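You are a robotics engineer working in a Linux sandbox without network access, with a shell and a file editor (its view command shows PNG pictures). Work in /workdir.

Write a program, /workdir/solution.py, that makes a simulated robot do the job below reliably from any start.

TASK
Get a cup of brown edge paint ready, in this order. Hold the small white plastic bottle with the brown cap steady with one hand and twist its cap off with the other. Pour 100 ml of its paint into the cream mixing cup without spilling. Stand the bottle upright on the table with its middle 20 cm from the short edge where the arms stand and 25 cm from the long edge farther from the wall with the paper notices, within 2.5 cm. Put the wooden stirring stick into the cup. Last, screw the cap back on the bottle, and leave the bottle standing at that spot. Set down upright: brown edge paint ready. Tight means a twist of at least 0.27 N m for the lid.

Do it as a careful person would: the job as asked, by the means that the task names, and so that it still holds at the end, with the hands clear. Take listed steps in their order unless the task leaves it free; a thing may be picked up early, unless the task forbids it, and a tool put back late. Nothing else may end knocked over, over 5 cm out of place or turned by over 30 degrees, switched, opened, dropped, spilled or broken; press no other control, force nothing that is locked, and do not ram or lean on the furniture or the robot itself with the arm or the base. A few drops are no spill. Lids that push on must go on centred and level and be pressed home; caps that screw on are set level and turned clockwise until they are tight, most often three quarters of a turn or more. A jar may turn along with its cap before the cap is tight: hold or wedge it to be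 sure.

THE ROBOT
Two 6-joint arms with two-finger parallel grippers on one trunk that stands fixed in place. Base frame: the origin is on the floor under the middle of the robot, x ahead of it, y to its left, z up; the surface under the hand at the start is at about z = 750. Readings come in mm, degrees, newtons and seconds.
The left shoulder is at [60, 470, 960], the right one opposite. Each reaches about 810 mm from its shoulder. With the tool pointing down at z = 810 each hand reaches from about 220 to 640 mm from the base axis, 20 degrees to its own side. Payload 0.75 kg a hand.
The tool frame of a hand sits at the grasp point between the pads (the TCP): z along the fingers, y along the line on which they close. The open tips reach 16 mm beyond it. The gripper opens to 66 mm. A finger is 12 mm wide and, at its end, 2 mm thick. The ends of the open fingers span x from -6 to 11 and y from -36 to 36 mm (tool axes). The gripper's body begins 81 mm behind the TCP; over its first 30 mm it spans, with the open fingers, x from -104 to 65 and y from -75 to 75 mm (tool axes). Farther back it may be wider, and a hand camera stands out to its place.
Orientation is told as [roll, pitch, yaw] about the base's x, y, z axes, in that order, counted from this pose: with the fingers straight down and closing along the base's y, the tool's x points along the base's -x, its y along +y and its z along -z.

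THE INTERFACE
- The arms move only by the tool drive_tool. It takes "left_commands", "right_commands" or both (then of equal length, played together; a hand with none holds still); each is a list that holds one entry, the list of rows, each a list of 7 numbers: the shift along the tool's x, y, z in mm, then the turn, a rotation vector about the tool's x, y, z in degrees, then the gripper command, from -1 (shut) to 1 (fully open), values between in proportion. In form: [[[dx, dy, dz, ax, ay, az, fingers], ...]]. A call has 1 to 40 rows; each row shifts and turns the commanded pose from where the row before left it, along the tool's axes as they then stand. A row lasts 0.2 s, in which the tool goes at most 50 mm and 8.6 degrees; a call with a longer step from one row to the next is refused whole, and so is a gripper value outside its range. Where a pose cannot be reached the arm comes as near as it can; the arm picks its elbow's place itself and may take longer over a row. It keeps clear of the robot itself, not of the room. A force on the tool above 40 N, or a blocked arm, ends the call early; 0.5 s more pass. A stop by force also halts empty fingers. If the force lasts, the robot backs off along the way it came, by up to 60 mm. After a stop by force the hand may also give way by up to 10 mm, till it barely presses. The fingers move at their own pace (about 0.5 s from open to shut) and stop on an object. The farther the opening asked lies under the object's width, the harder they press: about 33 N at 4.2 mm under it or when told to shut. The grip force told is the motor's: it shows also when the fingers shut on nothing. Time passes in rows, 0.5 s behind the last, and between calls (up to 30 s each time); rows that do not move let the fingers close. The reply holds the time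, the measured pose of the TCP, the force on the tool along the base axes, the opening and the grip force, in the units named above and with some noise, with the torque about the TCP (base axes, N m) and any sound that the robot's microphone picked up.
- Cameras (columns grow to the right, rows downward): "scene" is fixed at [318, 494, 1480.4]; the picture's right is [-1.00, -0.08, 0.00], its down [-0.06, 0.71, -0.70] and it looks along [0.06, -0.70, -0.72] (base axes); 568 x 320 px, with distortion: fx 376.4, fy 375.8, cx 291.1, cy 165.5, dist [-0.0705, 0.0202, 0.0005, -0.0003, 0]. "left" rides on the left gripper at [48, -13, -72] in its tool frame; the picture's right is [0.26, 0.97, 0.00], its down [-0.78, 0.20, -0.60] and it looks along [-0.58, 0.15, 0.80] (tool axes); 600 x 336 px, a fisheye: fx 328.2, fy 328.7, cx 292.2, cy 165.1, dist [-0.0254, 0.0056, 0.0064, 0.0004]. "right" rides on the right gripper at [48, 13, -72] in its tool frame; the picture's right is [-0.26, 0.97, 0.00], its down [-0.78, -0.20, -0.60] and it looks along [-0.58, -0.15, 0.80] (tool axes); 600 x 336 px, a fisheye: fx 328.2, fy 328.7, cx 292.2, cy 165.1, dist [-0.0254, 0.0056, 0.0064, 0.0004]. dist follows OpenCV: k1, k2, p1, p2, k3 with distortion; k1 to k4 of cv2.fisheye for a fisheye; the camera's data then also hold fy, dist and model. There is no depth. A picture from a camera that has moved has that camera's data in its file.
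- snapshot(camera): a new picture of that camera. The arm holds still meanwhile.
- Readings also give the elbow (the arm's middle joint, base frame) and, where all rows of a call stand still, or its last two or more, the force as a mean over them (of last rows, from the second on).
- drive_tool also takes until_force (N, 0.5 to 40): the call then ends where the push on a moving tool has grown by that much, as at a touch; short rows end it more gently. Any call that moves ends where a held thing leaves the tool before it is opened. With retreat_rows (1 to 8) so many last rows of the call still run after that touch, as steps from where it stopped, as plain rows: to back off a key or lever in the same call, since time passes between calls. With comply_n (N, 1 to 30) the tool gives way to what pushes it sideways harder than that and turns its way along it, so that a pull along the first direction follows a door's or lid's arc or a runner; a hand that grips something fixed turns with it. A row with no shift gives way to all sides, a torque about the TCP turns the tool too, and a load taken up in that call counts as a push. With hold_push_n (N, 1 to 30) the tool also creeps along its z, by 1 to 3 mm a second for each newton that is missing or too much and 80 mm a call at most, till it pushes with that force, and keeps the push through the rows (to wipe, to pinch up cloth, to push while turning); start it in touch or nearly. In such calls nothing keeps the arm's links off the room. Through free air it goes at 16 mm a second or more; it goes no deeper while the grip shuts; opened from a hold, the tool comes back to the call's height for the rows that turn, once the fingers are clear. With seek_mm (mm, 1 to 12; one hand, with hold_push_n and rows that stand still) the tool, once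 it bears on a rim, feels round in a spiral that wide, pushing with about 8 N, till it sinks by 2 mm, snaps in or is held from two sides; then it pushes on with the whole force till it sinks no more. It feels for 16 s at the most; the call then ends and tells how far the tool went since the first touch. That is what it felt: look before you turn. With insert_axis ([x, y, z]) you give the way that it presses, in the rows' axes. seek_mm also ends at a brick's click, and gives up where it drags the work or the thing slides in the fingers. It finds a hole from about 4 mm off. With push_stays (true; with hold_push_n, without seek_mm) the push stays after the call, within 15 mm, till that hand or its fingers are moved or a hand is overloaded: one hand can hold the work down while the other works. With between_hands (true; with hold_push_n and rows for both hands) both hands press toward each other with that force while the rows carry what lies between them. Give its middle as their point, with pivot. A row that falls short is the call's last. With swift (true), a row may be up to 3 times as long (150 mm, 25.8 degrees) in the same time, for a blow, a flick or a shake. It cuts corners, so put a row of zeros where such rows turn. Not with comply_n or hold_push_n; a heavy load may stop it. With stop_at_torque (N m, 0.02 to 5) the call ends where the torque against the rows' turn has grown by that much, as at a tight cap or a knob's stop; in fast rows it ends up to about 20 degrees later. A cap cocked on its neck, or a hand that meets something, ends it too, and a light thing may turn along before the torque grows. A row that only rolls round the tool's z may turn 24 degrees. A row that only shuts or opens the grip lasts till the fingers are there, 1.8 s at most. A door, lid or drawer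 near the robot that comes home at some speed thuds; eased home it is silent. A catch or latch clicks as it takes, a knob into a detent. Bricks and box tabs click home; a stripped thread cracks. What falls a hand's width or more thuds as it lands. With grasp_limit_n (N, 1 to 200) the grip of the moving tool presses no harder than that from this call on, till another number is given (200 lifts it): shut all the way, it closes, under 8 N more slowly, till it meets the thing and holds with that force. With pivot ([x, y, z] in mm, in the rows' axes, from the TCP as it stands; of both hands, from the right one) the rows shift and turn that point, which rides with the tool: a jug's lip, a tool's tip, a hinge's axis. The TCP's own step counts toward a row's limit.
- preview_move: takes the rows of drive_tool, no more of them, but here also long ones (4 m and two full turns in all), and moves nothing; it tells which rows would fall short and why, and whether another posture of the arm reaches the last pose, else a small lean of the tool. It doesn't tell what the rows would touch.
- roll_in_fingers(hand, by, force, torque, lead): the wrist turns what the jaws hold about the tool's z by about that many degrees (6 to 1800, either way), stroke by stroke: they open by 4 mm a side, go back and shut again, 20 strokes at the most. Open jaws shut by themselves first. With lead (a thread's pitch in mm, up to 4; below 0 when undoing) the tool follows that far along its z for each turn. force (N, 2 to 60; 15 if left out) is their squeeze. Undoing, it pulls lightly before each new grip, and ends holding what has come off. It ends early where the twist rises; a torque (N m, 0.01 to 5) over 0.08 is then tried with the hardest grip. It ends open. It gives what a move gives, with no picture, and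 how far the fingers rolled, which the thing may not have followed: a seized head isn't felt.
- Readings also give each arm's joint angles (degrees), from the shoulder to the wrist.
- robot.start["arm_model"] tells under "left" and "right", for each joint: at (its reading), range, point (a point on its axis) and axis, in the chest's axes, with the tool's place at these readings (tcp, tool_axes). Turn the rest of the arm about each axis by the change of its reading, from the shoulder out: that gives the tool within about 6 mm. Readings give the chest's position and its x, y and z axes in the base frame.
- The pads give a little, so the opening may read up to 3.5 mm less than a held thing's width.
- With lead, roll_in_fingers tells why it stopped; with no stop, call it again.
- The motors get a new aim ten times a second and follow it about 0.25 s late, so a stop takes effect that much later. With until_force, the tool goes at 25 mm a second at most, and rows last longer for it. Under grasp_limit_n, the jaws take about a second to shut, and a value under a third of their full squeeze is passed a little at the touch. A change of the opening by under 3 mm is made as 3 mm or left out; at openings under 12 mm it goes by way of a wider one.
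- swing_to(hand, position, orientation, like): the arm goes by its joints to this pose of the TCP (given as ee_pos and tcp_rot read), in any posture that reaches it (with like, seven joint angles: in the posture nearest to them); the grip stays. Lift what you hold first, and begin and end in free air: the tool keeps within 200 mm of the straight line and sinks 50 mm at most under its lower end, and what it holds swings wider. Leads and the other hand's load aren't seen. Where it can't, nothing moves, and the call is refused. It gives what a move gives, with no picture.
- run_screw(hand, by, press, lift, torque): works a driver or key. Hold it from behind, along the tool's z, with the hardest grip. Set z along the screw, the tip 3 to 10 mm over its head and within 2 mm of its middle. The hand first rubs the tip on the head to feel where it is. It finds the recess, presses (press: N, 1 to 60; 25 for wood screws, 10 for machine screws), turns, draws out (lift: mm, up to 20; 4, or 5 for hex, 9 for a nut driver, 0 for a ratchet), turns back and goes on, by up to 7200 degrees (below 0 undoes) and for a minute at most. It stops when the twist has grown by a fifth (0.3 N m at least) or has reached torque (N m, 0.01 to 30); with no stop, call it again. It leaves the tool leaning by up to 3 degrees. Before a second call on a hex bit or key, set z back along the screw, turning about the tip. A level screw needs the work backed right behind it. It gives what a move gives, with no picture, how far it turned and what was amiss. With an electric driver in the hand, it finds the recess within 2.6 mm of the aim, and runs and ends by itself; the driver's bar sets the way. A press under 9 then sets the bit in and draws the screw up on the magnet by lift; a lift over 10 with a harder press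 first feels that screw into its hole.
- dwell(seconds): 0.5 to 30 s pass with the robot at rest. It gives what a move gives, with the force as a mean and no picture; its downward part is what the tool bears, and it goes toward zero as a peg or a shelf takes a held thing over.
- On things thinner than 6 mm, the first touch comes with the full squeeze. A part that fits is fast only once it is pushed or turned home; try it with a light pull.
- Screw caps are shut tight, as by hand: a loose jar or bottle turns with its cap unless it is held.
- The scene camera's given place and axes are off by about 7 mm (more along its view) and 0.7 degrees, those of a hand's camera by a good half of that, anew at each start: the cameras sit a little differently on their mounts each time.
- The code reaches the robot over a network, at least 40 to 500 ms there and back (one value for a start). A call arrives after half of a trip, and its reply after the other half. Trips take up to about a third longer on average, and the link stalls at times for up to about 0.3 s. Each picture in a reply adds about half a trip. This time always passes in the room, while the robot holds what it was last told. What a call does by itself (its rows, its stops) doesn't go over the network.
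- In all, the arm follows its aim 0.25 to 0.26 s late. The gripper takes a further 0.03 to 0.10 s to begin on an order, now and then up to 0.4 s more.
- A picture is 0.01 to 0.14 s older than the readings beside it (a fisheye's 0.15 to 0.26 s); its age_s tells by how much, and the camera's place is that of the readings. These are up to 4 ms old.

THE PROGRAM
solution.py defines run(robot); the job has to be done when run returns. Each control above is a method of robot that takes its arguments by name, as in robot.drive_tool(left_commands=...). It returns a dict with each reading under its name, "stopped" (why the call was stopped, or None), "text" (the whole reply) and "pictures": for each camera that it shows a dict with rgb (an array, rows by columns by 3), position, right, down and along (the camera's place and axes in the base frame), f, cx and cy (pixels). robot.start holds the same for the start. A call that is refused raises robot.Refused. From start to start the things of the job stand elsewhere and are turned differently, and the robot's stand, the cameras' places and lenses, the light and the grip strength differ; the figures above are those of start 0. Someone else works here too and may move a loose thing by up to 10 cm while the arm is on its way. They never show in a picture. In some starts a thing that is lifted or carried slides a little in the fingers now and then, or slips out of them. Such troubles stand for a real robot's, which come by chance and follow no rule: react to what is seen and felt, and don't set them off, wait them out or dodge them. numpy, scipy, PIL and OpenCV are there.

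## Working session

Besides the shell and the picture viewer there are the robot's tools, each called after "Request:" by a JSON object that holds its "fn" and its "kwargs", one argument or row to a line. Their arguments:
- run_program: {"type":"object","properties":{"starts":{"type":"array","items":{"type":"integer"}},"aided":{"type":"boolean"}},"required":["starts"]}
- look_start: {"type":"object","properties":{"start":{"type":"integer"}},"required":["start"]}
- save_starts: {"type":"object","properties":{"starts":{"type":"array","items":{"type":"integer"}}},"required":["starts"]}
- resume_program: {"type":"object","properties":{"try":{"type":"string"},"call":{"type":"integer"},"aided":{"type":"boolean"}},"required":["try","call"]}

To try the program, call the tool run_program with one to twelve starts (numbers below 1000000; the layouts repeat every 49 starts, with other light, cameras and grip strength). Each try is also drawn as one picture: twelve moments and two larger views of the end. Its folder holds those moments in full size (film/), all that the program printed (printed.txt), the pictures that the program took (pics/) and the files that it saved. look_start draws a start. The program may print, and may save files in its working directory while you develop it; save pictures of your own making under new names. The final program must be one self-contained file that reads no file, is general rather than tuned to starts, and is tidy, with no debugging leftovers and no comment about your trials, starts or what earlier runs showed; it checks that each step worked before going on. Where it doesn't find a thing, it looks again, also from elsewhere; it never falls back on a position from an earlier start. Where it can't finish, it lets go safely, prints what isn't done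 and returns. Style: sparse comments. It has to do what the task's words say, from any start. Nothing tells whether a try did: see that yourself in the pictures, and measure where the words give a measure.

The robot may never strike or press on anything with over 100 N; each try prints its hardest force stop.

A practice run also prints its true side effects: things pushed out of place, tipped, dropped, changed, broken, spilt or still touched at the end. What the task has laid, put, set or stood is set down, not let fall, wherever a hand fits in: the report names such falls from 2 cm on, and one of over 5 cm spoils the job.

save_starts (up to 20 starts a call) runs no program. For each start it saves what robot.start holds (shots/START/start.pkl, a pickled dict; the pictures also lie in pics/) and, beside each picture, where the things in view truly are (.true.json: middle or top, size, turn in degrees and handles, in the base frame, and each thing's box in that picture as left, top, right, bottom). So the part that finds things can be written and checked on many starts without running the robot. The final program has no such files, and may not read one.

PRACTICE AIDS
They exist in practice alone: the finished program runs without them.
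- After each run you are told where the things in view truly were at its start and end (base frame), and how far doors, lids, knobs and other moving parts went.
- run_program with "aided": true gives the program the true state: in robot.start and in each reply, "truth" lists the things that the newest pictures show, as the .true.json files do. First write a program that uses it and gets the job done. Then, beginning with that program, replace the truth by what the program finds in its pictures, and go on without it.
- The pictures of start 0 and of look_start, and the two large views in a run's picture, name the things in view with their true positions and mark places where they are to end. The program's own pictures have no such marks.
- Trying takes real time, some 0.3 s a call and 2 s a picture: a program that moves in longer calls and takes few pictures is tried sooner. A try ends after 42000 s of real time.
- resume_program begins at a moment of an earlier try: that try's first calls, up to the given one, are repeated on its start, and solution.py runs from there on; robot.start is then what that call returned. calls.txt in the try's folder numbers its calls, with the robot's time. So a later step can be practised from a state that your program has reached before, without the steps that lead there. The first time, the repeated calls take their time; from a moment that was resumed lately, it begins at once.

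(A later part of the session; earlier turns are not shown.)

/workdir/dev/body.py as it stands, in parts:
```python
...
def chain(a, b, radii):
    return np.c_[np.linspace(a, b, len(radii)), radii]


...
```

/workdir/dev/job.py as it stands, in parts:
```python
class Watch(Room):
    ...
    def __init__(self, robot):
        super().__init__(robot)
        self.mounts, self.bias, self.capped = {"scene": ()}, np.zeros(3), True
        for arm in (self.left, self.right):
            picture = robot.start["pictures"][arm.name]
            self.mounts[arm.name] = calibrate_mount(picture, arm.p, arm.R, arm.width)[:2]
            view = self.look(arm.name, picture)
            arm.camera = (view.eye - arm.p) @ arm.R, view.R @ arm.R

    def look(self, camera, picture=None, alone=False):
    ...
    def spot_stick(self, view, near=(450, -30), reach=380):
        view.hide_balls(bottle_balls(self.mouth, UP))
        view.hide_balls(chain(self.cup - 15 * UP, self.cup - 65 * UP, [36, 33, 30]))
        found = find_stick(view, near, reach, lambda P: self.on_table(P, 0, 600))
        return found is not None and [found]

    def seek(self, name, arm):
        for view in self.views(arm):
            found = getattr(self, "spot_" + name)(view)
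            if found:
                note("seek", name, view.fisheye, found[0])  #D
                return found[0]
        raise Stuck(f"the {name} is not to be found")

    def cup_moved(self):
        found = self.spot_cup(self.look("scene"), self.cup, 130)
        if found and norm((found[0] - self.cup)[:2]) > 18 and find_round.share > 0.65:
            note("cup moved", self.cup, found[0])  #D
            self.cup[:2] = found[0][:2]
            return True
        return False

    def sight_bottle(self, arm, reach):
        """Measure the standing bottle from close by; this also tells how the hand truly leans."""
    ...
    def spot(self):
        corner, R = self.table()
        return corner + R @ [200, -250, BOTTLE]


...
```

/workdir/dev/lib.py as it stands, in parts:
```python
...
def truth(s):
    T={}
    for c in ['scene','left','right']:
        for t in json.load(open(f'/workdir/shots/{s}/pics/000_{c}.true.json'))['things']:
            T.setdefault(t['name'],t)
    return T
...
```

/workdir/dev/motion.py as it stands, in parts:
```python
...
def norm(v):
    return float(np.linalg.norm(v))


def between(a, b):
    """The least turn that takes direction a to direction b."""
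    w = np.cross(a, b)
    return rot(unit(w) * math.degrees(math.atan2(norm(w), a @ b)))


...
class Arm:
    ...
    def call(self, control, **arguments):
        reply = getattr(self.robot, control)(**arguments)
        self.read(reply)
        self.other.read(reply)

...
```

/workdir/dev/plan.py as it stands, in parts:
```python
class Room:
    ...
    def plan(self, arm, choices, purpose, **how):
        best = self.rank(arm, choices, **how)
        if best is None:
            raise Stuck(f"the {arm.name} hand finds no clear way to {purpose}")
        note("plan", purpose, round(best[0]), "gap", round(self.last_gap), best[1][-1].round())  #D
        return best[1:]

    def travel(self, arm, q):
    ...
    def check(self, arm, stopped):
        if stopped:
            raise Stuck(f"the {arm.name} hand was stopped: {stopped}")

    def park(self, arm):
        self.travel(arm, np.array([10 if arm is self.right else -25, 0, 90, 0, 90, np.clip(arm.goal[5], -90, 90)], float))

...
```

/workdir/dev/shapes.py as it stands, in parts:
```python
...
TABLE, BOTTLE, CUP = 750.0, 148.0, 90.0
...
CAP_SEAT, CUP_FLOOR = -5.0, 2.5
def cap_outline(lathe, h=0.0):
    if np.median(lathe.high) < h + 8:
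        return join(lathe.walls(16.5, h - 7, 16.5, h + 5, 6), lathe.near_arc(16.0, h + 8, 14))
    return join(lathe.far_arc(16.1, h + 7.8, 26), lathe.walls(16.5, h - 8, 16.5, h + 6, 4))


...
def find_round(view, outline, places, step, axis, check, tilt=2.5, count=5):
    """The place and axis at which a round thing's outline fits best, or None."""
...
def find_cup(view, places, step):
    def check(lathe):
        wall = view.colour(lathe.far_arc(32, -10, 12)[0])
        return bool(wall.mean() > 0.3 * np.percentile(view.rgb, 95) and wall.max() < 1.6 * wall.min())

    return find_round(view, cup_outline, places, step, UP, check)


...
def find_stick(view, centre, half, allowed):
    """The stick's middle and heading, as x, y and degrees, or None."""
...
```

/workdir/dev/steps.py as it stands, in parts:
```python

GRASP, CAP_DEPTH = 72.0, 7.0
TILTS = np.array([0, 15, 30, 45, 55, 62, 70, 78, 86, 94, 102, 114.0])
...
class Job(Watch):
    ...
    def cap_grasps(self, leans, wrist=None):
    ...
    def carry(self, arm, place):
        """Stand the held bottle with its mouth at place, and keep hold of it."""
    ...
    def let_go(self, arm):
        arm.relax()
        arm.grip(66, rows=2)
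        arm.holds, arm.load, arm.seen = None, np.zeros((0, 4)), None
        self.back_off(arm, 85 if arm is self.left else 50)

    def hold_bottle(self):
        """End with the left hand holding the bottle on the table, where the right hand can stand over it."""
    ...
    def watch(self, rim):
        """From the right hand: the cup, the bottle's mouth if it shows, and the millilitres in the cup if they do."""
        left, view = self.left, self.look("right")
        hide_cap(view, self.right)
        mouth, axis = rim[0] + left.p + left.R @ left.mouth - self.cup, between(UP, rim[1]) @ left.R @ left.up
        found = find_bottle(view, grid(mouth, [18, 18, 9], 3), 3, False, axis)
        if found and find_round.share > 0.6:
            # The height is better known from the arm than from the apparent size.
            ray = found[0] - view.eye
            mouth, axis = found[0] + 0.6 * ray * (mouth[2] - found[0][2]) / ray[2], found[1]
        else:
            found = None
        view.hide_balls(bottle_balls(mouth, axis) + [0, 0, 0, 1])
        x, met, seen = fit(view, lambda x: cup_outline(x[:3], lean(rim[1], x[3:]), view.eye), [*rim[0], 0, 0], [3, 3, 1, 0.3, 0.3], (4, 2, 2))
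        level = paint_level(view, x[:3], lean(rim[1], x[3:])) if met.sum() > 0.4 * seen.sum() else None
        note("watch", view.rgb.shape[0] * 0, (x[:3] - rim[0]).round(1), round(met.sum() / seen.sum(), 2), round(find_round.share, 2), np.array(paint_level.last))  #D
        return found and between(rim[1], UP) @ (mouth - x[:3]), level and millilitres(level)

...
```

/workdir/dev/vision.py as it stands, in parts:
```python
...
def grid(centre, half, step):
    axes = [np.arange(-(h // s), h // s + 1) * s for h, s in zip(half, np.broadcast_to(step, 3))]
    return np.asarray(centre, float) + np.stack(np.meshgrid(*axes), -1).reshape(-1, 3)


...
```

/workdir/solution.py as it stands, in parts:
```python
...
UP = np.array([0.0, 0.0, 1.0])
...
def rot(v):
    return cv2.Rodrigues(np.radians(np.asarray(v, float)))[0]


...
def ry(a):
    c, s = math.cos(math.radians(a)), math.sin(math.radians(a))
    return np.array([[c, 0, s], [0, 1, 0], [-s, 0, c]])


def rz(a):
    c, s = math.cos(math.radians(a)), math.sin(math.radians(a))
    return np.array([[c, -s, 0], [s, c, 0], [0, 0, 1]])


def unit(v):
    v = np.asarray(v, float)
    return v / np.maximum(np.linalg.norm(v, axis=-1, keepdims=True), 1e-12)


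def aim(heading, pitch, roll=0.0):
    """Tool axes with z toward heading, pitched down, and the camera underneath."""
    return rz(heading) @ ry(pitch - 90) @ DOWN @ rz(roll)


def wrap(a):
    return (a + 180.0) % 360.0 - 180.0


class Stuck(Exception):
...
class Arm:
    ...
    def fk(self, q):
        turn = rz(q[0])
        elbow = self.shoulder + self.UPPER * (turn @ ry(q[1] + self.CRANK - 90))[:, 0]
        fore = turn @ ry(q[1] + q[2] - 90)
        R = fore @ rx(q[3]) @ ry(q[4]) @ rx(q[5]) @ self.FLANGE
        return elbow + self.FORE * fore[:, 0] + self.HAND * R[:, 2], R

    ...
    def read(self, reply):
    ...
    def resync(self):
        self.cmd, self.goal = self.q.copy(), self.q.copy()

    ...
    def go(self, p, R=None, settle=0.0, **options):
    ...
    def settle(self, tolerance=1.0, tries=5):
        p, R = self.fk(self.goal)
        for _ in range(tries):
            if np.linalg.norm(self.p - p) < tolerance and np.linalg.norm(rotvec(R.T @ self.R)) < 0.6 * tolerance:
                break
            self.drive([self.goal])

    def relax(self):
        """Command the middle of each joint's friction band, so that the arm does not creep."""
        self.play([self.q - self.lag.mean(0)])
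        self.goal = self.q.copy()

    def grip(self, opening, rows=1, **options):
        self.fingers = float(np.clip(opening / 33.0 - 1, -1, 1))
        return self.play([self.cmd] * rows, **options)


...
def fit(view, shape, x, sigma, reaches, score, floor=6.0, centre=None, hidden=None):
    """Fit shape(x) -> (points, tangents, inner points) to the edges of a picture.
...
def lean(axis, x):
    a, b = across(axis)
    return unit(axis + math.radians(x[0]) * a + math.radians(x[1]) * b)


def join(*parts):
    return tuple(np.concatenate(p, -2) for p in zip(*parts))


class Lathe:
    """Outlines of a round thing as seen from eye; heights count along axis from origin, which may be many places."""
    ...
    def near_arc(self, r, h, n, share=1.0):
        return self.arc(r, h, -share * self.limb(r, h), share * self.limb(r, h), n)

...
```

```bash
cd /workdir; cat dev/x6.py; tail -30 runs/012*/printed.txt | cut -c1-220; cat dev/t9.py
```

```text
def body(robot):
    L,R=Arm(robot,'left'),Arm(robot,'right')
    R.follow([np.array([10,0,90,0,90,0.])])
    G=aim(-75,20)
    q1=L.ik(np.array([260,20,980.]),G,np.array([0,0,0,0,-30,0.]))
    qa=q1.copy(); qa[3]=0; qa[5]=0; qa[4]=-25; qb=L.goal.copy(); qb[3]=0
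    L.follow([qb,qa,q1]); L.settle(); L.relax(); show(L)
    v=View(robot.snapshot(camera='left')['pictures']['left'])
    c=v.eye+330*v.R[2]-[0,0,100]; print(c)
    q=R.ik(c,aim(45,90),R.goal); print(q)
    h=math.degrees(math.atan2(v.R[2][1],v.R[2][0]))
    for w in (66,33):
        R.grip(w)
        for a in (0,45,90,135,180,270) if w==66 else (0,90):
            q=R.ik(c,aim(h+a,90),np.r_[q[:5],0]); q[5]=np.clip(q[5],-170,170); R.follow([q],turn=8); R.settle(); show(R); robot.snapshot(camera='left')
[-0.13, 0.02, 0.36] []
   truth [{'name': 'brown paint bottle', 'centre': [400.0, -134.0, 824.0], 'yaw': -90.0, 'tilt': 0}, {'name': 'lid', 'centre': [417.0, -148.0, 908.0], 'yaw': 80.0, 'tilt': 2}]
 r # 77 t 85.9 p [ 412.  -139.   910.1] err [10.7 -5.9 16.3] 2.2 q [44. 27. 80. -1. 71. 10.] f [10. -1. 23.] w 31.9 
[-0.58, 0.49, 0.13] []
   truth [{'name': 'brown paint bottle', 'centre': [400.0, -134.0, 824.0], 'yaw': -90.0, 'tilt': 1}, {'name': 'lid', 'centre': [412.0, -142.0, 906.0], 'yaw': 60.0, 'tilt': 2}]
 r # 78 t 88.5 p [ 410.4 -138.4  910. ] err [ 9.1 -5.3 16.2] 2.0 q [44. 27. 80. -1. 71. 29.] f [ 5. -3. 25.] w 31.7 
[-0.33, 0.33, 0.27] []
   truth [{'name': 'brown paint bottle', 'centre': [401.0, -133.0, 824.0], 'yaw': -89.0, 'tilt': 1}, {'name': 'lid', 'centre': [410.0, -141.0, 906.0], 'yaw': 41.0, 'tilt': 4}]
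 r # 79 t 91.1 p [ 408.1 -136.8  910.5] err [ 6.8 -3.7 16.7] 1.9 q [44. 27. 80. -0. 71. 49.] f [ -6. -12.  19.] w 31.7 
[0.41, -0.27, 0.15] []
   truth [{'name': 'brown paint bottle', 'centre': [403.0, -132.0, 825.0], 'yaw': -90.0, 'tilt': 3}, {'name': 'lid', 'centre': [408.0, -139.0, 906.0], 'yaw': 21.0, 'tilt': 4}]
 r # 80 t 93.3 p [ 406.5 -135.9  910.7] err [ 5.2 -2.8 16.9] 1.8 q [44. 27. 80. -0. 71. 69.] f [-13. -17.  17.] w 31.7 
[0.28, -0.46, 0.15] []
   truth [{'name': 'brown paint bottle', 'centre': [404.0, -131.0, 825.0], 'yaw': -90.0, 'tilt': 3}, {'name': 'lid', 'centre': [406.0, -138.0, 907.0], 'yaw': 1.0, 'tilt': 4}]
 r # 81 t 95.8 p [ 404.7 -133.8  910.7] err [ 3.4 -0.7 16.9] 1.7 q [44. 27. 80. -0. 71. 90.] f [ -8. -12.  20.] w 31.7 
[-0.02, -0.09, 0.11] []
   truth [{'name': 'brown paint bottle', 'centre': [405.0, -130.0, 825.0], 'yaw': -89.0, 'tilt': 4}, {'name': 'lid', 'centre': [404.0, -136.0, 907.0], 'yaw': -19.0, 'tilt': 3}]
 r # 82 t 98.0 p [ 403.  -131.7  910.7] err [ 1.7  1.4 16.9] 1.9 q [ 45.  27.  80.  -0.  71. 109.] f [-3. -3. 22.] w 31.7 
[-0.41, 0.13, 0.17] []
   truth [{'name': 'brown paint bottle', 'centre': [406.0, -130.0, 825.0], 'yaw': -89.0, 'tilt': 4}, {'name': 'lid', 'centre': [402.0, -134.0, 907.0], 'yaw': -38.0, 'tilt': 1}]
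 r # 83 t 100.2 p [ 400.3 -128.6  910.7] err [-1.   4.5 16.9] 2.1 q [ 45.  27.  80.   1.  71. 129.] f [-7. -4. 22.] w 31.7 
[-0.08, 0.01, 0.23] []
   truth [{'name': 'brown paint bottle', 'centre': [406.0, -130.0, 825.0], 'yaw': -90.0, 'tilt': 3}, {'name': 'lid', 'centre': [400.0, -131.0, 907.0], 'yaw': -58.0, 'tilt': 1}]
 r # 84 t 102.4 p [ 398.9 -126.3  910.7] err [-2.4  6.8 16.9] 2.2 q [ 45.  27.  80.   1.  71. 150.] f [-12.  -6.  18.] w 31.7 
[-0.15, -0.14, 0.15] []
   truth [{'name': 'brown paint bottle', 'centre': [406.0, -130.0, 825.0], 'yaw': -90.0, 'tilt': 3}, {'name': 'lid', 'centre': [399.0, -128.0, 907.0], 'yaw': -78.0, 'tilt': 2}]
 r # 85 t 104.2 p [ 398.  -124.3  910.4] err [-3.3  8.8 16.6] 2.4 q [ 45.  27.  80.   1.  71. 170.] f [-3.  4. 22.] w 31.9 
[-0.32, 0.39, 0.04] []
   truth [{'name': 'brown paint bottle', 'centre': [405.0, -131.0, 825.0], 'yaw': -90.0, 'tilt': 2}, {'name': 'lid', 'centre': [398.0, -126.0, 907.0], 'yaw': -98.0, 'tilt': 2}]
   truth [{'name': 'brown paint bottle', 'centre': [405.0, -131.0, 825.0], 'yaw': -90.0, 'tilt': 2}, {'name': 'lid', 'centre': [398.0, -126.0, 907.0], 'yaw': -98.0, 'tilt': 2}]
PARTS=['motion','body','vision','shapes']; exec(open('/workdir/dev/env.py').read())
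V=[v for v in views('011') if v.cam=='right']; ims=[]
G=aim(-55,12); ax=G.T@UP; mo=G.T@[0,0,60.]+[0,0,-3]
for v in V:
    if v.i<int(sys.argv[1]): continue
    p,R=pose(v.last,'right'); w=v.last['right_grip_width']
    for sg in(1,-1): v.hide_hull(((FINGER+[0,w/2,0])*[1,sg,1])@R.T+p)
    L=Lathe(p+7*R[:,2],R[:,2],v.eye); v.hide_hull(np.vstack([L.arc(17.5,h,0,6.28,20)[0] for h in(-8,8)]))
    pl,Rl=pose(v.last,'left'); a=Rl@ax; M=pl+Rl@mo
    b=find_bottle(v,grid(M+[8,-2,0],[20,20,15],3),3,False,a); sb=find_round.share
    Mb,ab=b if b else (M+[8,-2,0],a)
    v.hide_balls(chain(Mb-8*ab,Mb-125*ab,[18,19,26,30,30,30,30,30]))
    c=find_cup(v,grid([480,-2,840],[30,30,8],4),4)
    lv=paint_level(v,*c) if c else None
    print(v.last['clock'],round(np.degrees(np.arccos(a[2])),1),lv and round(millilitres(lv),1),np.array(paint_level.last),end=' | ')
    if v.i in eval(sys.argv[2]):
        pts=v.project(np.vstack([cup_outline(*c,v.eye)[0],bottle_outline(Mb,ab,v.eye,False)[0]])); ex=v.project(Lathe(*c,v.eye).arc(cup_radius(lv),lv-90,2,4.3,12)[0])
        ims.append(zoom(v,pts,v.project(c[0]+[0,0,5]),75,3,ex,str(v.i)))
if ims: mos(ims,4)
```

```bash
cd /workdir; cat > dev/finish.py <<'E'

    def stick_grasps(self):
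        middle = np.array([*self.stick[:2], TABLE])
        for end, roll, slant in itertools.product((0, 180), (0, 180), (0, 15, 30, 45)):
            R = aim(self.stick[2] + end, 90 - slant, roll)
            tip = middle - STICK_GRIP * rz(self.stick[2] + end)[:, 0] - R @ [-2 if roll else 8, 0, 16.5]
            yield 0.3 * abs(slant - 25) + 0.15 * roll, [(tip + high * UP, R) for high in (90, 60, 30, 0)], (end, roll, slant)

    def sight_stick(self, arm, reach):
        found = self.spot_stick(self.look(arm.name), self.stick, reach + 100)
        if found:
            x = found[0]
            self.stick = np.array([*x[:2], self.stick[2] + wrap(2 * (x[2] - self.stick[2])) / 2])
        note("stick", bool(found), self.stick, np.array(find_stick.share))  #D
        return bool(found)

    def take_stick(self):
        arm = self.left
        for _ in range(5):
            self.stick = self.seek("stick", arm)
            arm.grip(34)
            path, way = self.plan(arm, self.stick_grasps(), "the stick", need=4, touching=("table",))
            self.travel(arm, path[0])
            aimed = self.stick.copy()
            if not self.sight_stick(arm, 110) or norm(self.stick - aimed) > 30:
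                continue
            for stage in (2, 3):
                p, R = next(poses for _, poses, tag in self.stick_grasps() if tag == way)[stage]
                self.check(arm, arm.go(p + 15 * UP * (stage == 3), R, speed=10, settle=1.0))
                if stage == 2:
                    self.sight_stick(arm, 20)
            if self.press_down(arm, 36):
                arm.grip(0)
                note("stick width", arm.width)  #D
                along = rz(self.stick[2] + way[0])[:, 0]
                arm.tip, arm.along = (np.array([*self.stick[:2], arm.p[2] - p[2] + TABLE + 2]) + 75 * along - arm.p) @ arm.R, along @ arm.R
                stopped = arm.go(arm.fk(arm.goal)[0] + 70 * UP, speed=8, free=False)
                if not stopped and 9 < arm.width < 17:
                    arm.holds, arm.load = "stick", chain(arm.tip - 7 * arm.along, arm.tip - 143 * arm.along, [8] * 10)
                    return
            arm.grip(34)
            self.check(arm, arm.go(p + 90 * UP, speed=12, free=False))
        raise Stuck("the stick could not be picked up")

    def press_down(self, arm, most, first=12):
        """Lower the hand till it falls short of its command, and tell whether it did."""
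        p = arm.fk(arm.goal)[0]
        for depth in range(first, most + 1, 4):
            self.check(arm, arm.go(p - depth * UP, speed=4, free=False))
            note("down", depth, (arm.p - p).round(1), arm.force.round())  #D
            if arm.p[2] > p[2] - depth + 3:
                return True
        return False

    def insertions(self):
        arm = self.left
        for azimuth, slope, spin in itertools.product(range(0, 360, 30), (8, 16), range(0, 360, 15)):
            out = rz(azimuth)[:, 0]
            down = rz(azimuth) @ ry(slope) @ -UP
            R = rot(spin * down) @ between(arm.along, down)
            tip = self.cup - slope / 2 * out - (CUP - CUP_FLOOR - 5) * UP
            nearness = out @ unit((self.mouth - self.cup) * [1, 1, 0]) + out @ unit((self.left.shoulder - self.mouth) * [1, 1, 0]) / 2
            poses = [(tip - R @ arm.tip + high * UP, R) for high in (125, 80, 40, 0)]
            yield 8 * nearness - 0.3 * slope + 12, poses, (R, tip - self.cup, out)

    def dip_stick(self):
        arm = self.left
        load = arm.load
        for _ in range(4):
            self.cup_moved()
            aimed, arm.load = self.cup.copy(), load[-3:]
            try:
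                path, (R, tip, out) = self.plan(arm, self.insertions(), "the cup", need=5)
            finally:
                arm.load = load
            self.travel(arm, path[0])
            arm.settle(1.5)
            self.aim_stick()
            if norm(self.cup - aimed) < 25:
                break
        else:
            raise Stuck("the cup does not stay in its place")
        for high in (105, 0):
            self.check(arm, arm.go(self.cup + tip - R @ arm.tip + high * UP, R, speed=8, settle=1.5))
        self.look("left")  #D
        arm.relax()
        arm.grip(26, rows=2)
        arm.grip(45, rows=3)
        arm.holds, arm.load = None, np.zeros((0, 4))
        p = arm.fk(arm.goal)[0]
        self.check(arm, arm.go(p - 35 * R[:, 2], speed=6))
        self.check(arm, arm.go(p - 50 * R[:, 2] + 50 * UP, speed=12))
        self.handle = self.cup + 30 * out + 38 * UP
        self.look("left")  #D

    def aim_stick(self):
        arm, view = self.left, self.look("left")
        found = find_cup(view, grid(self.cup, [40, 40, 8], 4), 4)
        note("cup under stick", found and (found[0] - self.cup, np.degrees(found[1][:2])), round(find_round.share, 2))  #D
        if found and find_round.share > 0.6:
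            self.cup = found[0]
        else:
            self.cup_moved()

    def put_stick(self):
        self.take_stick()
        self.dip_stick()

    def cap_in_hand(self):
        """The held cap's middle and its upward axis, in the tool frame."""
        arm, view = self.right, self.look("right")

        def outline(x):
            lathe = Lathe(arm.p + arm.R @ x[:3], arm.R @ lean(-UP, x[3:]), view.eye)
            return join(cap_outline(lathe), lathe.near_arc(16.4, -8, 26, DARK_IN, 0.8))

        x, met, seen = fit(view, outline, [*arm.load[0, :3], 0, 0], [3, 1, 3, 1.5, 1.5], (10, 5, 3, 2))
        note("cap in hand", x, met.sum(), seen.sum())  #D
        if met.sum() > 0.5 * seen.sum():
            arm.load[0, :3] = x[:3]

    def seat_cap(self):
        arm = self.right
        path, R = self.plan(arm, self.cap_grasps((0,), -160), "the bottle's mouth", touching=("bottle", "arm"))
        self.travel(arm, path[0])
        arm.skew = np.eye(3)
        self.cap_in_hand()
        if not self.sight_bottle(arm, 36):
            raise Stuck("the bottle's mouth is not in sight")
        for high, tolerance in ((35, 1.0), (14, 0.7), (14, 0.4), (14, 0.4), (14, 0.4)):
            target = self.mouth + high * UP - R @ arm.load[0, :3]
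            note("off", target - arm.p)  #D
            if norm((target - arm.p) * [1, 1, 0.3]) < 0.6:
                break
            self.check(arm, arm.go(target, arm.skew.T @ R, speed=8, settle=tolerance))
            arm.relax()
            if not self.sight_bottle(arm, 10):
                raise Stuck("the bottle's mouth is not in sight")
        self.press_down(arm, 28, 16)
        note("seated at", (arm.p + R @ arm.load[0, :3] - self.mouth).round(1))  #D
        self.look("right")  #D

    def tighten(self):
        arm = self.right
        for _ in range(3):
            arm.call("roll_in_fingers", hand="right", by=720, force=15, torque=0.4, lead=4)
            note(arm.reply["text"])  #D
            arm.resync()
            if arm.reply["stopped"]:
                break
        self.look("right")  #D

    def recap(self):
        self.hold_bottle()
        self.seat_cap()
        self.tighten()
        self.capped = True
        self.let_go(self.right)
        self.park(self.right)
        if norm((self.mouth - self.spot())[:2]) > 12:
            self.carry(self.left, self.spot())
        self.let_go(self.left)
        self.sight_bottle(self.left, 30)
        self.park(self.left)
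E
sed -i 's/^GRASP, CAP_DEPTH = 72.0, 7.0/GRASP, CAP_DEPTH, STICK_GRIP = 72.0, 7.0, 57.0/' dev/steps.py
sed -i 's/self.mounts, self.bias, self.capped = {"scene": ()}, np.zeros(3), True/self.mounts, self.bias, self.capped, self.faults = {"scene": ()}, np.zeros(3), True, []/' dev/job.py
cat > dev/wrap.py <<'E'


import pickle,glob,traceback,time
np.set_printoptions(precision=2,suppress=True,linewidth=200)
RESUME=None
STEPS='survey hold_bottle uncap pour stand_bottle put_stick recap'.split()
class Log:
    def __init__(s,robot,n=0):
        s.r=robot; s.Refused=robot.Refused; s.start=robot.start; s.n=n; s.log={}; s.clock=0; s.truth={}; s.keep('start',{},robot.start)
    def keep(s,name,k,o):
        s.log[s.n]=(name,k,{**o,'pictures':{c:{a:b for a,b in p.items() if a!='rgb'} for c,p in o.get('pictures',{}).items()}})
        s.clock=o.get('clock',s.clock)
        for t in o.get('truth',[]): s.truth[t['name']]=t
    def __getattr__(s,name):
        def g(**k):
            s.n+=1; o=getattr(s.r,name)(**k); s.keep(name,k,o)
            if o.get('stopped'): note('STOPPED',name,o['stopped'])
            if name=='snapshot' and o.get('truth'):
                NOTES.append('      '+k['camera']+' truth '+' '.join(f"{t['name'].split()[-1]}{[round(v) for v in t['centre']]}/{round(t.get('tilt',0))}" for t in o['truth'] if t['name'] in('brown paint bottle','lid','mixing cup','stirring stick')))
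            return o
        return g
NOTES=[]; LOG=None
def note(*a): NOTES.append(f'#{LOG.n} {LOG.clock:.0f}s '+' '.join(str(round(float(x),2)) if isinstance(x,(float,np.floating)) else str(x) for x in a).replace('array',''))
def state(j): return pickle.dumps(({k:v for k,v in j.__dict__.items() if k not in('robot','left','right')},[{k:v for k,v in a.__dict__.items() if k not in('robot','other','reply')} for a in(j.left,j.right)],LOG.n))
def run(robot):
    global LOG
    LOG=Log(robot); marks={}; steps=STEPS; t0=time.process_time()
    try:
        if RESUME:
            d,arms,LOG.n=pickle.loads(pickle.load(open(glob.glob(f'/workdir/runs/{RESUME[0]}*/marks.pkl')[0],'rb'))[RESUME[1]])
            job=Job.__new__(Job); job.__dict__.update(d); job.robot=LOG; job.left,job.right=Arm.__new__(Arm),Arm.__new__(Arm)
            for a,o,s in zip((job.left,job.right),(job.right,job.left),arms): a.__dict__.update(s); a.robot=LOG; a.other=o; a.reply={'clock':0,'stopped':None}
            steps=STEPS[STEPS.index(RESUME[1]):]
        else: job=Job(LOG)
        for step in steps:
            marks[step]=state(job); note('=====',step); print(step,LOG.n,end='; ')
            getattr(job,step)()
        print('done',LOG.n,LOG.clock,job.faults)
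    except Exception as e:
        note(traceback.format_exc()); print('FAILED',repr(e))
    finally:
        note('cpu',time.process_time()-t0)
        pickle.dump(LOG.log,open('log.pkl','wb')); pickle.dump(marks,open('marks.pkl','wb')); open('notes.txt','w').write('\n'.join(NOTES)+'\n')
E
cat > dev/build.sh <<'E'
cd /workdir; cat dev/{motion,body,vision,shapes,plan,job,steps,finish,wrap}.py > solution.py
[ -n "$1" ] && sed -i "s/^RESUME=None/RESUME=('$1','$2')/" solution.py
python -c "import ast;ast.parse(open('solution.py').read())"
E
bash dev/build.sh; wc solution.py
```

```text
 1549  9643 77010 solution.py
```

Request:
{"fn": "run_program", "kwargs": {
  "starts": [0],
  "aided": true
}}

```text
start 0: the program ran to its end; ended at 171 s after 167 calls; force stops 0; side effects: brown bottle/cap is still touched; picture: runs/016_start0/film.png
truly, at the start (base frame, mm): brown paint bottle middle [400.0, -135.0, 824.0], turned -90.0 degrees; mixing cup middle [480.0, -2.0, 795.0], turned -35.0 degrees; steel table top [830.0, -220.0, 750.0], turned -90.0 degrees; stirring stick middle [256.0, 54.0, 752.0], turned 70.0 degrees; lid middle [400.0, -135.0, 893.0], turned -90.0 degrees; leather tab middle [382.0, -270.0, 754.0], turned 33.0 degrees; leather tab middle [419.0, -258.0, 758.0], turned 1.0 degrees; leather tab middle [370.0, -275.0, 752.0], turned 75.0 degrees; leather tab middle [339.0, -272.0, 751.0], turned -40.0 degrees; leather tab middle [347.0, -286.0, 753.0], turned -79.0 degrees; leather tab middle [409.0, -277.0, 757.0], turned 5.0 degrees; leather tab middle [378.0, -317.0, 761.0], turned 74.0 degrees; leather tab middle [399.0, -224.0, 751.0], turned -45.0 degrees; leather tab middle [416.0, -268.0, 756.0], turned -33.0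 degrees; leather tab middle [408.0, -299.0, 758.0], turned -36.0 degrees; leather tab middle [365.0, -298.0, 751.0], turned -96.0 degrees
truly, at the end (base frame, mm): brown paint bottle middle [400.0, -40.0, 824.0], turned -87.0 degrees; mixing cup middle [486.0, -1.0, 795.0], turned -35.0 degrees; steel table top [830.0, -220.0, 750.0], turned -90.0 degrees; stirring stick middle [256.0, 54.0, 752.0], turned 70.0 degrees; lid middle [410.0, -407.0, 1056.0], turned -55.0 degrees; pink paint box flap middle [264.0, -452.0, 807.0], turned to -0.0 degrees (shut 0.0, open 115.0); leather tab middle [397.0, -402.0, 760.0], turned -30.0 degrees; leather tab middle [379.0, -419.0, 761.0], turned -36.0 degrees; leather tab middle [386.0, -402.0, 759.0], turned 46.0 degrees; leather tab middle [417.0, -370.0, 760.0], turned -25.0 degrees; leather tab middle [437.0, -423.0, 758.0], turned -57.0 degrees; leather tab middle [411.0, -369.0, 758.0], turned 54.0 degrees; leather tab middle [385.0, -406.0, 757.0], turned -44.0 degrees; leather tab middle [436.0, -416.0, 756.0], turned 25.0 degrees; leather tab middle [366.0, -423.0, 759.0], turned -11.0 degrees; leather tab middle [449.0, -369.0, 760.0], turned 13.0 degrees
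truly, parts that move: pink paint box flap turns from 0 (shut) to 115 (open) degrees: -0 at the start, -0 to -0 on the way, -0 at the end
survey 0; hold_bottle 6; uncap 29; pour 66; stand_bottle 148; put_stick 159; FAILED Stuck('the left hand finds no clear way to the stick')
```

```bash
cd /workdir; ls runs; cut -c1-200 runs/016_start0/notes.txt
```

```text
002_start1
005_start0
006_start7
007_start0
008_start0
008_start1
009_start0
010_start0
011_start0
012_start0
013_start0
016_start0
#0 0s ===== survey
      scene truth bottle[400, -135, 824]/0 cup[480, -2, 795]/0 stick[256, 54, 752]/0 lid[400, -135, 893]/0
#1 0s seek bottle False [ 393.29 -135.79  898.  ]
      scene truth bottle[400, -135, 824]/0 cup[480, -2, 795]/0 stick[256, 54, 752]/0 lid[400, -135, 893]/0
#2 0s seek cup False [473.13  -0.46 840.03]
#2 0s plan look 4 gap 50 [-56.  -4. 111.  -3.  72.  24.]
      left truth bottle[400, -135, 824]/0 cup[480, -2, 795]/0 stick[256, 54, 752]/0 lid[400, -135, 893]/0
#4 5s corner [205.84 168.55   0.09   0.5 ] 40 34
#4 5s plan look 1 gap 50 [-51.  10. 117. -13.  57.  34.]
      left truth bottle[400, -135, 824]/0 cup[480, -2, 795]/0 stick[256, 54, 752]/0 lid[400, -135, 893]/0
#6 7s corner [202.48 204.08   0.38   0.8 ] 32 29
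#6 7s scene corner (np.float64(0.09058068326015678), ([190.54, 163.06, 750.  ]), ([45.86, 88.  ], dtype=float32))
#6 7s ===== hold_bottle
#6 7s plan the cap 1 gap 40 [45. 27. 83.  0. 70. 40.]
      right truth bottle[400, -135, 824]/0 cup[480, -2, 795]/0 stick[256, 54, 752]/0 lid[400, -135, 893]/0
#8 10s sight right [ 399.45 -131.78  898.39] [-2.4   0.97] 0.98 tool [-8.84  3.53 69.61]
      scene truth bottle[400, -135, 824]/0 cup[480, -2, 795]/0 stick[256, 54, 752]/0 lid[400, -135, 893]/0
#9 10s bias [6.47 3.37 0.  ] True
#11 14s plan the bottle 14 gap 40 [-65.  58.  77. -27. -38.  19.]
      left truth bottle[400, -135, 824]/0 cup[480, -2, 795]/0 stick[256, 54, 752]/0 lid[400, -135, 893]/0
#13 17s sight left [ 392.82 -142.38  901.83] [ 1.71 -1.43] 0.65 tool [-63.26 -11.26  81.99]
      scene truth bottle[400, -135, 824]/0 cup[480, -2, 795]/0 stick[256, 54, 752]/0 lid[400, -135, 893]/0
      left truth bottle[400, -135, 824]/0 cup[480, -2, 795]/0 stick[256, 54, 752]/0 lid[400, -135, 893]/0
#21 24s sight left [ 393.47 -142.78  902.23] [ 2.71 -2.57] 0.6 tool [-59.02  -0.18  73.31]
      scene truth bottle[400, -135, 824]/0 cup[480, -2, 795]/0 stick[256, 54, 752]/0 lid[400, -135, 893]/0
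#22 24s bias [ 0.43 -6.86  0.  ] True
      left truth bottle[400, -135, 824]/0 cup[480, -2, 795]/0 stick[256, 54, 752]/0 lid[400, -135, 893]/0
#24 26s sight left [ 393.73 -142.2   899.9 ] [ 1.44 -1.15] 0.66 tool [-67.77   0.31  36.99]
#28 32s closed left 50.0
      left truth bottle[398, -135, 824]/0 cup[480, -2, 795]/0 stick[256, 54, 752]/0 lid[398, -135, 894]/0
#29 32s in hand None 0.5
#29 32s ===== uncap
#29 32s plan the cap 4 gap 40 [ 44.  26.  84.   0.  70. 160.]
      right truth bottle[398, -135, 824]/0 cup[480, -2, 795]/0 stick[256, 54, 752]/0 lid[397, -135, 894]/0
#31 36s sight right [ 399.15 -126.22  899.78] [-1.24  2.69] 0.81 tool [12.25 -1.46 73.27]
      right truth bottle[398, -135, 824]/1 cup[480, -2, 795]/0 stick[256, 54, 752]/0 lid[397, -135, 894]/1
#39 43s sight right [ 398.14 -130.05  898.28] [-2.07  1.41] 0.85 tool [-2.2  -0.03 38.18]
      right truth bottle[398, -136, 824]/1 cup[480, -2, 795]/0 stick[256, 54, 752]/0 lid[397, -135, 894]/1
#47 50s sight right [ 397.63 -130.88  897.93] [-2.12  1.07] 0.74 tool [-1.16 -0.64  2.97]
      right truth bottle[398, -136, 824]/0 cup[480, -2, 795]/0 stick[256, 54, 752]/0 lid[397, -135, 894]/0
#55 56s sight right [ 397.56 -131.4   897.83] [-2.17  1.06] 0.71 tool [ 0.99 -0.28  2.36]
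      right truth bottle[398, -135, 824]/0 cup[480, -2, 795]/0 stick[256, 54, 752]/0 lid[397, -135, 894]/0
#60 60s sight right [ 397.44 -131.14  898.01] [-1.81  1.2 ] 0.7 tool [ 0.44 -0.62  1.69]
#61 61s cap width 31.9
#63 71s turned [0.8 0.4 2.8] -0.1
#64 73s pulled [ 0.7  0.1 14.8] -0.1
      right truth bottle[398, -135, 824]/0 cup[480, -2, 795]/0 stick[256, 54, 752]/0 lid[397, -135, 949]/1
#66 75s sight right [ 398.27 -131.03  898.73] [-2.53  0.27] 0.85 tool [ 1.59 -0.9  55.75]
#66 75s ===== pour
      scene truth bottle[398, -135, 824]/0 cup[480, -2, 795]/0 stick[256, 54, 752]/0 lid[398, -135, 950]/0
      right truth bottle[398, -135, 824]/0 cup[480, -2, 795]/0 stick[256, 54, 752]/0 lid[398, -135, 950]/0
#68 75s pour way [90. 78. 65. 64. 64. 38. 36. 28. 21. 16. 16. 16.] 26 22 40 (315, 210, 14) [-56.  48.  95.  -1. -53. -85.] [ 30.  41.  61.  32.  52. 102.]
      right truth bottle[398, -135, 824]/0 cup[480, -2, 795]/0 stick[256, 54, 752]/0 lid[571, -82, 923]/40
#72 87s rim (([481.27,  -1.55, 838.7 ]), ([-0.31,  0.62]), ([480.27,   0.43, 840.  ]), ([473.55,  -7.31, 841.9 ]), np.float64(1.0))
      left truth bottle[407, -67, 846]/1 cup[480, -2, 795]/0 stick[256, 54, 752]/0 lid[570, -82, 923]/40
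#74 90s in hand None 0.5
      right truth bottle[403, -75, 848]/30 cup[480, -2, 795]/0 stick[256, 54, 752]/0 lid[570, -82, 922]/40
#78 94s watch 0 [-0.1  0.1  0. ] 0.95 0.62 [ 0.01 36.  ]
#78 94s cup from lip [ 4.45 -3.46  0.06]
      right truth bottle[413, -71, 861]/45 cup[480, -2, 795]/0 stick[256, 54, 752]/0 lid[570, -82, 922]/40
#80 96s watch 0 [-0.   0.1 -0.2] 0.98 0.77 [ 0.01 36.  ]
#80 96s cup from lip [3.48 0.24 1.78]
      right truth bottle[423, -65, 873]/52 cup[480, -2, 795]/0 stick[256, 54, 752]/0 lid[570, -82, 922]/40
#82 98s watch 0 [-0.3  0.3 -0.3] 0.99 0.84 [ 0.01 36.  ]
#82 98s cup from lip [ 0.61 -0.31  0.75]
#82 98s pour 98.0 52 0.0 0.0
      right truth bottle[426, -62, 878]/55 cup[480, -2, 795]/0 stick[256, 54, 752]/0 lid[570, -82, 922]/40
#84 100s watch 0 [-0.2  0.3 -0.3] 0.99 0.83 [ 0.01 36.  ]
#84 100s pour 99.5 55 0 0.0
      right truth bottle[426, -62, 869]/58 cup[480, -2, 795]/0 stick[256, 54, 752]/0 lid[570, -82, 922]/40
#86 101s watch 0 [-0.2  0.4 -0.4] 0.99 0.88 [ 0.01 32.  ]
#86 101s pour 101.0 58 0 0.0
      right truth bottle[428, -61, 862]/61 cup[481, -2, 795]/0 stick[256, 54, 752]/0 lid[570, -82, 923]/40
#88 102s watch 0 [ 0.7 -0.  -0.1] 1.0 0.81 [ 0.01 32.  ]
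#88 102s pour 102.5 61 0 0.0
      right truth bottle[430, -59, 860]/64 cup[482, -2, 795]/0 stick[256, 54, 752]/0 lid[570, -82, 923]/40
#90 104s watch 0 [ 1.3  0.1 -0.2] 0.99 0.77 [ 0. 36.]
#90 104s pour 104.0 64 0 0.0
      right truth bottle[432, -58, 865]/67 cup[483, -2, 795]/0 stick[256, 54, 752]/0 lid[570, -82, 923]/40
#92 106s watch 0 [ 2.2  0.2 -0.1] 0.94 0.76 [ 0.01 32.  ]
#92 106s pour 105.5 67 0 0.0
      right truth bottle[433, -57, 868]/70 cup[483, -2, 795]/0 stick[256, 54, 752]/0 lid[570, -82, 923]/40
#94 107s watch 0 [ 2.6  0.2 -0. ] 0.95 0.79 [ 0.01 36.  ]
#94 107s pour 107.0 70 0 0.0
      right truth bottle[434, -57, 871]/73 cup[483, -2, 795]/0 stick[256, 54, 752]/0 lid[570, -82, 923]/40
#96 108s watch 0 [ 2.6  0.2 -0.1] 0.94 0.76 [ 0. 36.]
#96 108s pour 108.5 72.6 0 0.0
      right truth bottle[434, -58, 869]/74 cup[483, -2, 795]/0 stick[256, 54, 752]/0 lid[570, -82, 923]/40
#98 110s watch 0 [2.6 0.1 0. ] 0.97 0.78 [ 0. 36.]
#98 110s pour 109.5 74.5 0 0.0
      right truth bottle[435, -57, 870]/76 cup[483, -2, 795]/0 stick[256, 54, 752]/0 lid[570, -82, 923]/40
#100 111s watch 0 [2.6 0.1 0.1] 0.97 0.77 [ 0. 36.]
#100 111s pour 110.6 76.3 0 0.0
      right truth bottle[434, -59, 871]/78 cup[483, -2, 795]/0 stick[256, 54, 752]/0 lid[570, -82, 923]/40
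#102 112s watch 0 [ 2.6 -0.1  0.3] 0.91 0.68 [ 0. 36.]
#102 112s pour 111.7 77.6 0 0.0
      right truth bottle[435, -58, 872]/79 cup[483, -2, 795]/0 stick[256, 54, 752]/0 lid[570, -82, 923]/40
#104 113s watch 0 [ 2.6 -0.   0.4] 0.95 0.68 [ 0. 36.]
#104 113s pour 112.8 78.9 0 0.0
      right truth bottle[435, -58, 870]/80 cup[483, -2, 795]/0 stick[256, 54, 752]/0 lid[570, -82, 923]/40
#106 114s watch 0 [ 2.6 -0.1  0.3] 0.94 0.64 [ 0. 36.]
#106 114s pour 113.9 80.2 0 0.0
      right truth bottle[436, -60, 873]/81 cup[483, -2, 795]/0 stick[256, 54, 752]/0 lid[570, -82, 923]/40
#108 115s watch 0 [ 2.6 -0.1  0.4] 0.95 0.78 [ 0.01 36.  ]
#108 115s pour 114.9 81.3 0 0.0
      right truth bottle[435, -61, 876]/83 cup[483, -2, 795]/0 stick[256, 54, 752]/0 lid[570, -81, 923]/40
#110 116s watch 0 [ 2.7 -0.   0.3] 0.98 0.7 [ 0.03 36.  ]
#110 116s pour 116.0 82.4 0 0.0
      right truth bottle[435, -58, 876]/84 cup[483, -2, 795]/0 stick[256, 54, 752]/0 lid[570, -81, 923]/40
#112 117s watch 0 [ 2.7 -0.1  0.5] 0.94 0.8 [ 0.1 32. ]
#112 117s pour 117.1 83.5 0 0.0
      right truth bottle[435, -56, 873]/85 cup[483, -2, 795]/0 stick[256, 54, 752]/0 lid[570, -81, 923]/40
#114 118s watch 0 [ 2.8 -0.4  0.8] 0.95 0.75 [ 0.07 32.  ]
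#114 118s pour 118.2 84.7 0 0.0
      right truth bottle[436, -58, 874]/86 cup[483, -2, 795]/0 stick[256, 54, 752]/0 lid[570, -81, 923]/40
#116 119s watch 0 [ 2.8 -0.4  0.7] 0.95 0.79 [ 0.26 32.  ]
#116 119s pour 119.3 85.8 5.9 2.7
      right truth bottle[435, -59, 875]/87 cup[483, -2, 795]/0 stick[256, 54, 752]/0 lid[570, -81, 923]/40
#118 120s watch 0 [ 2.7 -0.4  0.7] 0.98 0.85 [ 0.27 34.  ]
#118 120s pour 120.3 87.0 17.1 8.1
      right truth bottle[434, -58, 877]/89 cup[483, -2, 795]/0 stick[256, 54, 752]/0 lid[570, -81, 923]/40
#120 121s watch 0 [ 2.7 -0.4  0.8] 0.95 0.77 [ 0.33 34.  ]
#120 121s pour 121.4 88.2 21.3 7.3
      right truth bottle[436, -56, 880]/90 cup[483, -2, 795]/0 stick[256, 54, 752]/0 lid[570, -81, 923]/40
#122 122s watch 0 [ 2.8 -0.4  0.9] 0.98 0.81 [ 0.37 36.  ]
#122 122s pour 122.5 89.5 31.3 6.4
      right truth bottle[437, -56, 877]/91 cup[483, -2, 795]/0 stick[256, 54, 752]/0 lid[570, -81, 923]/40
#124 124s watch 0 [ 2.8 -0.4  0.7] 0.95 0.82 [ 0.37 36.  ]
#124 124s pour 123.6 90.8 43.0 9.9
      right truth bottle[437, -58, 882]/92 cup[483, -2, 795]/0 stick[256, 54, 752]/0 lid[570, -81, 923]/40
#126 125s watch 0 [ 2.8 -0.4  0.8] 0.97 0.87 [ 0.4 36. ]
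#126 125s pour 124.7 92.1 53.3 10.0
      right truth bottle[436, -57, 883]/94 cup[483, -2, 795]/0 stick[256, 54, 752]/0 lid[570, -81, 923]/40
#128 126s watch 0 [ 2.8 -0.4  0.7] 0.97 0.84 [ 0.44 36.  ]
#128 126s pour 125.8 93.5 64.2 9.6
      right truth bottle[436, -58, 883]/94 cup[483, -2, 795]/0 stick[256, 54, 752]/0 lid[570, -81, 923]/40
#130 127s watch 0 [ 2.7 -0.4  0.5] 0.98 0.84 [ 0.52 36.  ]
#130 127s pour 126.8 94.3 73.1 9.4
      right truth bottle[437, -57, 882]/95 cup[483, -2, 795]/0 stick[256, 54, 752]/0 lid[570, -81, 923]/40
#132 128s watch 0 [ 2.7 -0.3  0.4] 0.97 0.86 [ 0.5 36. ]
#132 128s pour 127.9 94.6 79.8 7.4
      right truth bottle[437, -55, 886]/95 cup[483, -2, 795]/0 stick[256, 54, 752]/0 lid[570, -81, 923]/40
#134 129s watch 0 [ 2.7 -0.3  0.4] 0.97 0.85 [ 0.48 36.  ]
#134 129s pour 129.0 94.9 84.9 5.3
      right truth bottle[437, -56, 885]/95 cup[483, -2, 795]/0 stick[256, 54, 752]/0 lid[570, -81, 923]/40
#136 130s watch 0 [ 2.7 -0.3  0.4] 1.0 0.84 [ 0.46 36.  ]
#136 130s pour 130.1 95.2 88.6 4.0
      right truth bottle[437, -57, 885]/96 cup[483, -2, 795]/0 stick[256, 54, 752]/0 lid[570, -81, 923]/40
#138 131s watch 0 [ 2.7 -0.3  0.3] 0.97 0.83 [ 0.52 36.  ]
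#138 131s pour 131.2 95.5 93.1 3.8
      right truth bottle[437, -57, 885]/96 cup[483, -2, 795]/0 stick[256, 54, 752]/0 lid[570, -81, 923]/40
#140 132s watch 0 [ 2.8 -0.3  0.4] 1.0 0.84 [ 0.61 30.  ]
#140 132s pour 132.3 95.8 94.3 2.6
      right truth bottle[438, -56, 887]/96 cup[483, -2, 795]/0 stick[256, 54, 752]/0 lid[570, -81, 924]/40
#142 133s watch 0 [ 2.7 -0.3  0.4] 1.0 0.87 [ 0.48 32.  ]
#142 133s pour 133.4 96.2 100.1 3.2
      right truth bottle[435, -61, 875]/74 cup[483, -2, 795]/0 stick[256, 54, 752]/0 lid[570, -81, 924]/40
#145 139s watch 0 [2.8 0.3 0.1] 0.98 0.74 [ 0.64 36.  ]
      right truth bottle[435, -61, 875]/74 cup[483, -2, 795]/0 stick[256, 54, 752]/0 lid[570, -81, 924]/40
#146 139s watch 0 [2.8 0.3 0.1] 1.0 0.78 [ 0.66 36.  ]
      right truth bottle[435, -61, 876]/74 cup[483, -2, 795]/0 stick[256, 54, 752]/0 lid[570, -81, 924]/40
#147 139s watch 0 [2.8 0.3 0.1] 1.0 0.76 [ 0.66 36.  ]
#147 139s poured [98.85449049453523, 98.68115147378153, 98.71242475623679]
#148 144s ===== stand_bottle
      scene truth bottle[421, -73, 859]/0 cup[486, -1, 795]/0 stick[256, 54, 752]/0 lid[413, -406, 1054]/3
#150 148s plan carry the bottle 32 gap 13 [-67.  36. 119. -28. -56.  12.]
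      left truth bottle[401, -37, 841]/0 cup[486, -1, 795]/0 stick[256, 54, 752]/0 lid[412, -406, 1054]/3
#153 151s in hand None 0.5
#154 153s down 21 [ -1.2  -1.3 -17.7]
      left truth bottle[400, -40, 824]/0 cup[486, -1, 795]/0 stick[256, 54, 752]/0 lid[411, -407, 1055]/3
#159 159s sight left [388.85 -43.43 901.45] [ 4.   -2.75] 0.76 tool [-49.02  -1.72  69.53]
#159 159s spot [397.08 -45.62 898.  ] [388.85 -43.43 901.45]
#159 159s ===== put_stick
      scene truth bottle[400, -40, 824]/0 cup[486, -1, 795]/0 stick[256, 54, 752]/0 lid[411, -407, 1055]/3
#160 159s seek stick False [271.08 115.2   70.92]
#161 160s plan the stick 7 gap 40 [-38.  26. 124. -59.  33. 123.]
      left truth bottle[400, -40, 824]/0 cup[486, -1, 795]/0 stick[256, 54, 752]/0 lid[410, -407, 1055]/3
#163 166s stick True [252.25  65.91  69.77] [0.29 0.97]
      scene truth bottle[400, -40, 824]/0 cup[486, -1, 795]/0 stick[256, 54, 752]/0 lid[410, -407, 1055]/3
#164 166s plan look 3 gap 50 [-54.  19.  83.  12.  48. 109.]
      left truth bottle[400, -40, 824]/0 cup[486, -1, 795]/0 stick[256, 54, 752]/0 lid[410, -407, 1056]/3
#166 170s seek stick True [ 206.71 -217.37   20.13]
#167 171s Traceback (most recent call last):
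  File "solution.py", line 1543, in run
    getattr(job,step)()
    ~~~~~~~~~~~~~~~~~^^
  File "solution.py", line 1448, in put_stick
    self.take_stick()
    ~~~~~~~~~~~~~~~^^
  File "solution.py", line 1364, in take_stick
    path, way = self.plan(arm, self.stick_grasps(), "the stick", need=4, touching=("table",))
                ~~~~~~~~~^^^^^^^^^^^^^^^^^^^^^^^^^^^^^^^^^^^^^^^^^^^^^^^^^^^^^^^^^^^^^^^^^^^^
  File "solution.py", line 784, in plan
    raise Stuck(f"the {arm.name} hand finds no clear way to {purpose}")
<run_path>.Stuck: the left hand finds no clear way to the stick

#167 171s cpu 11.56
```

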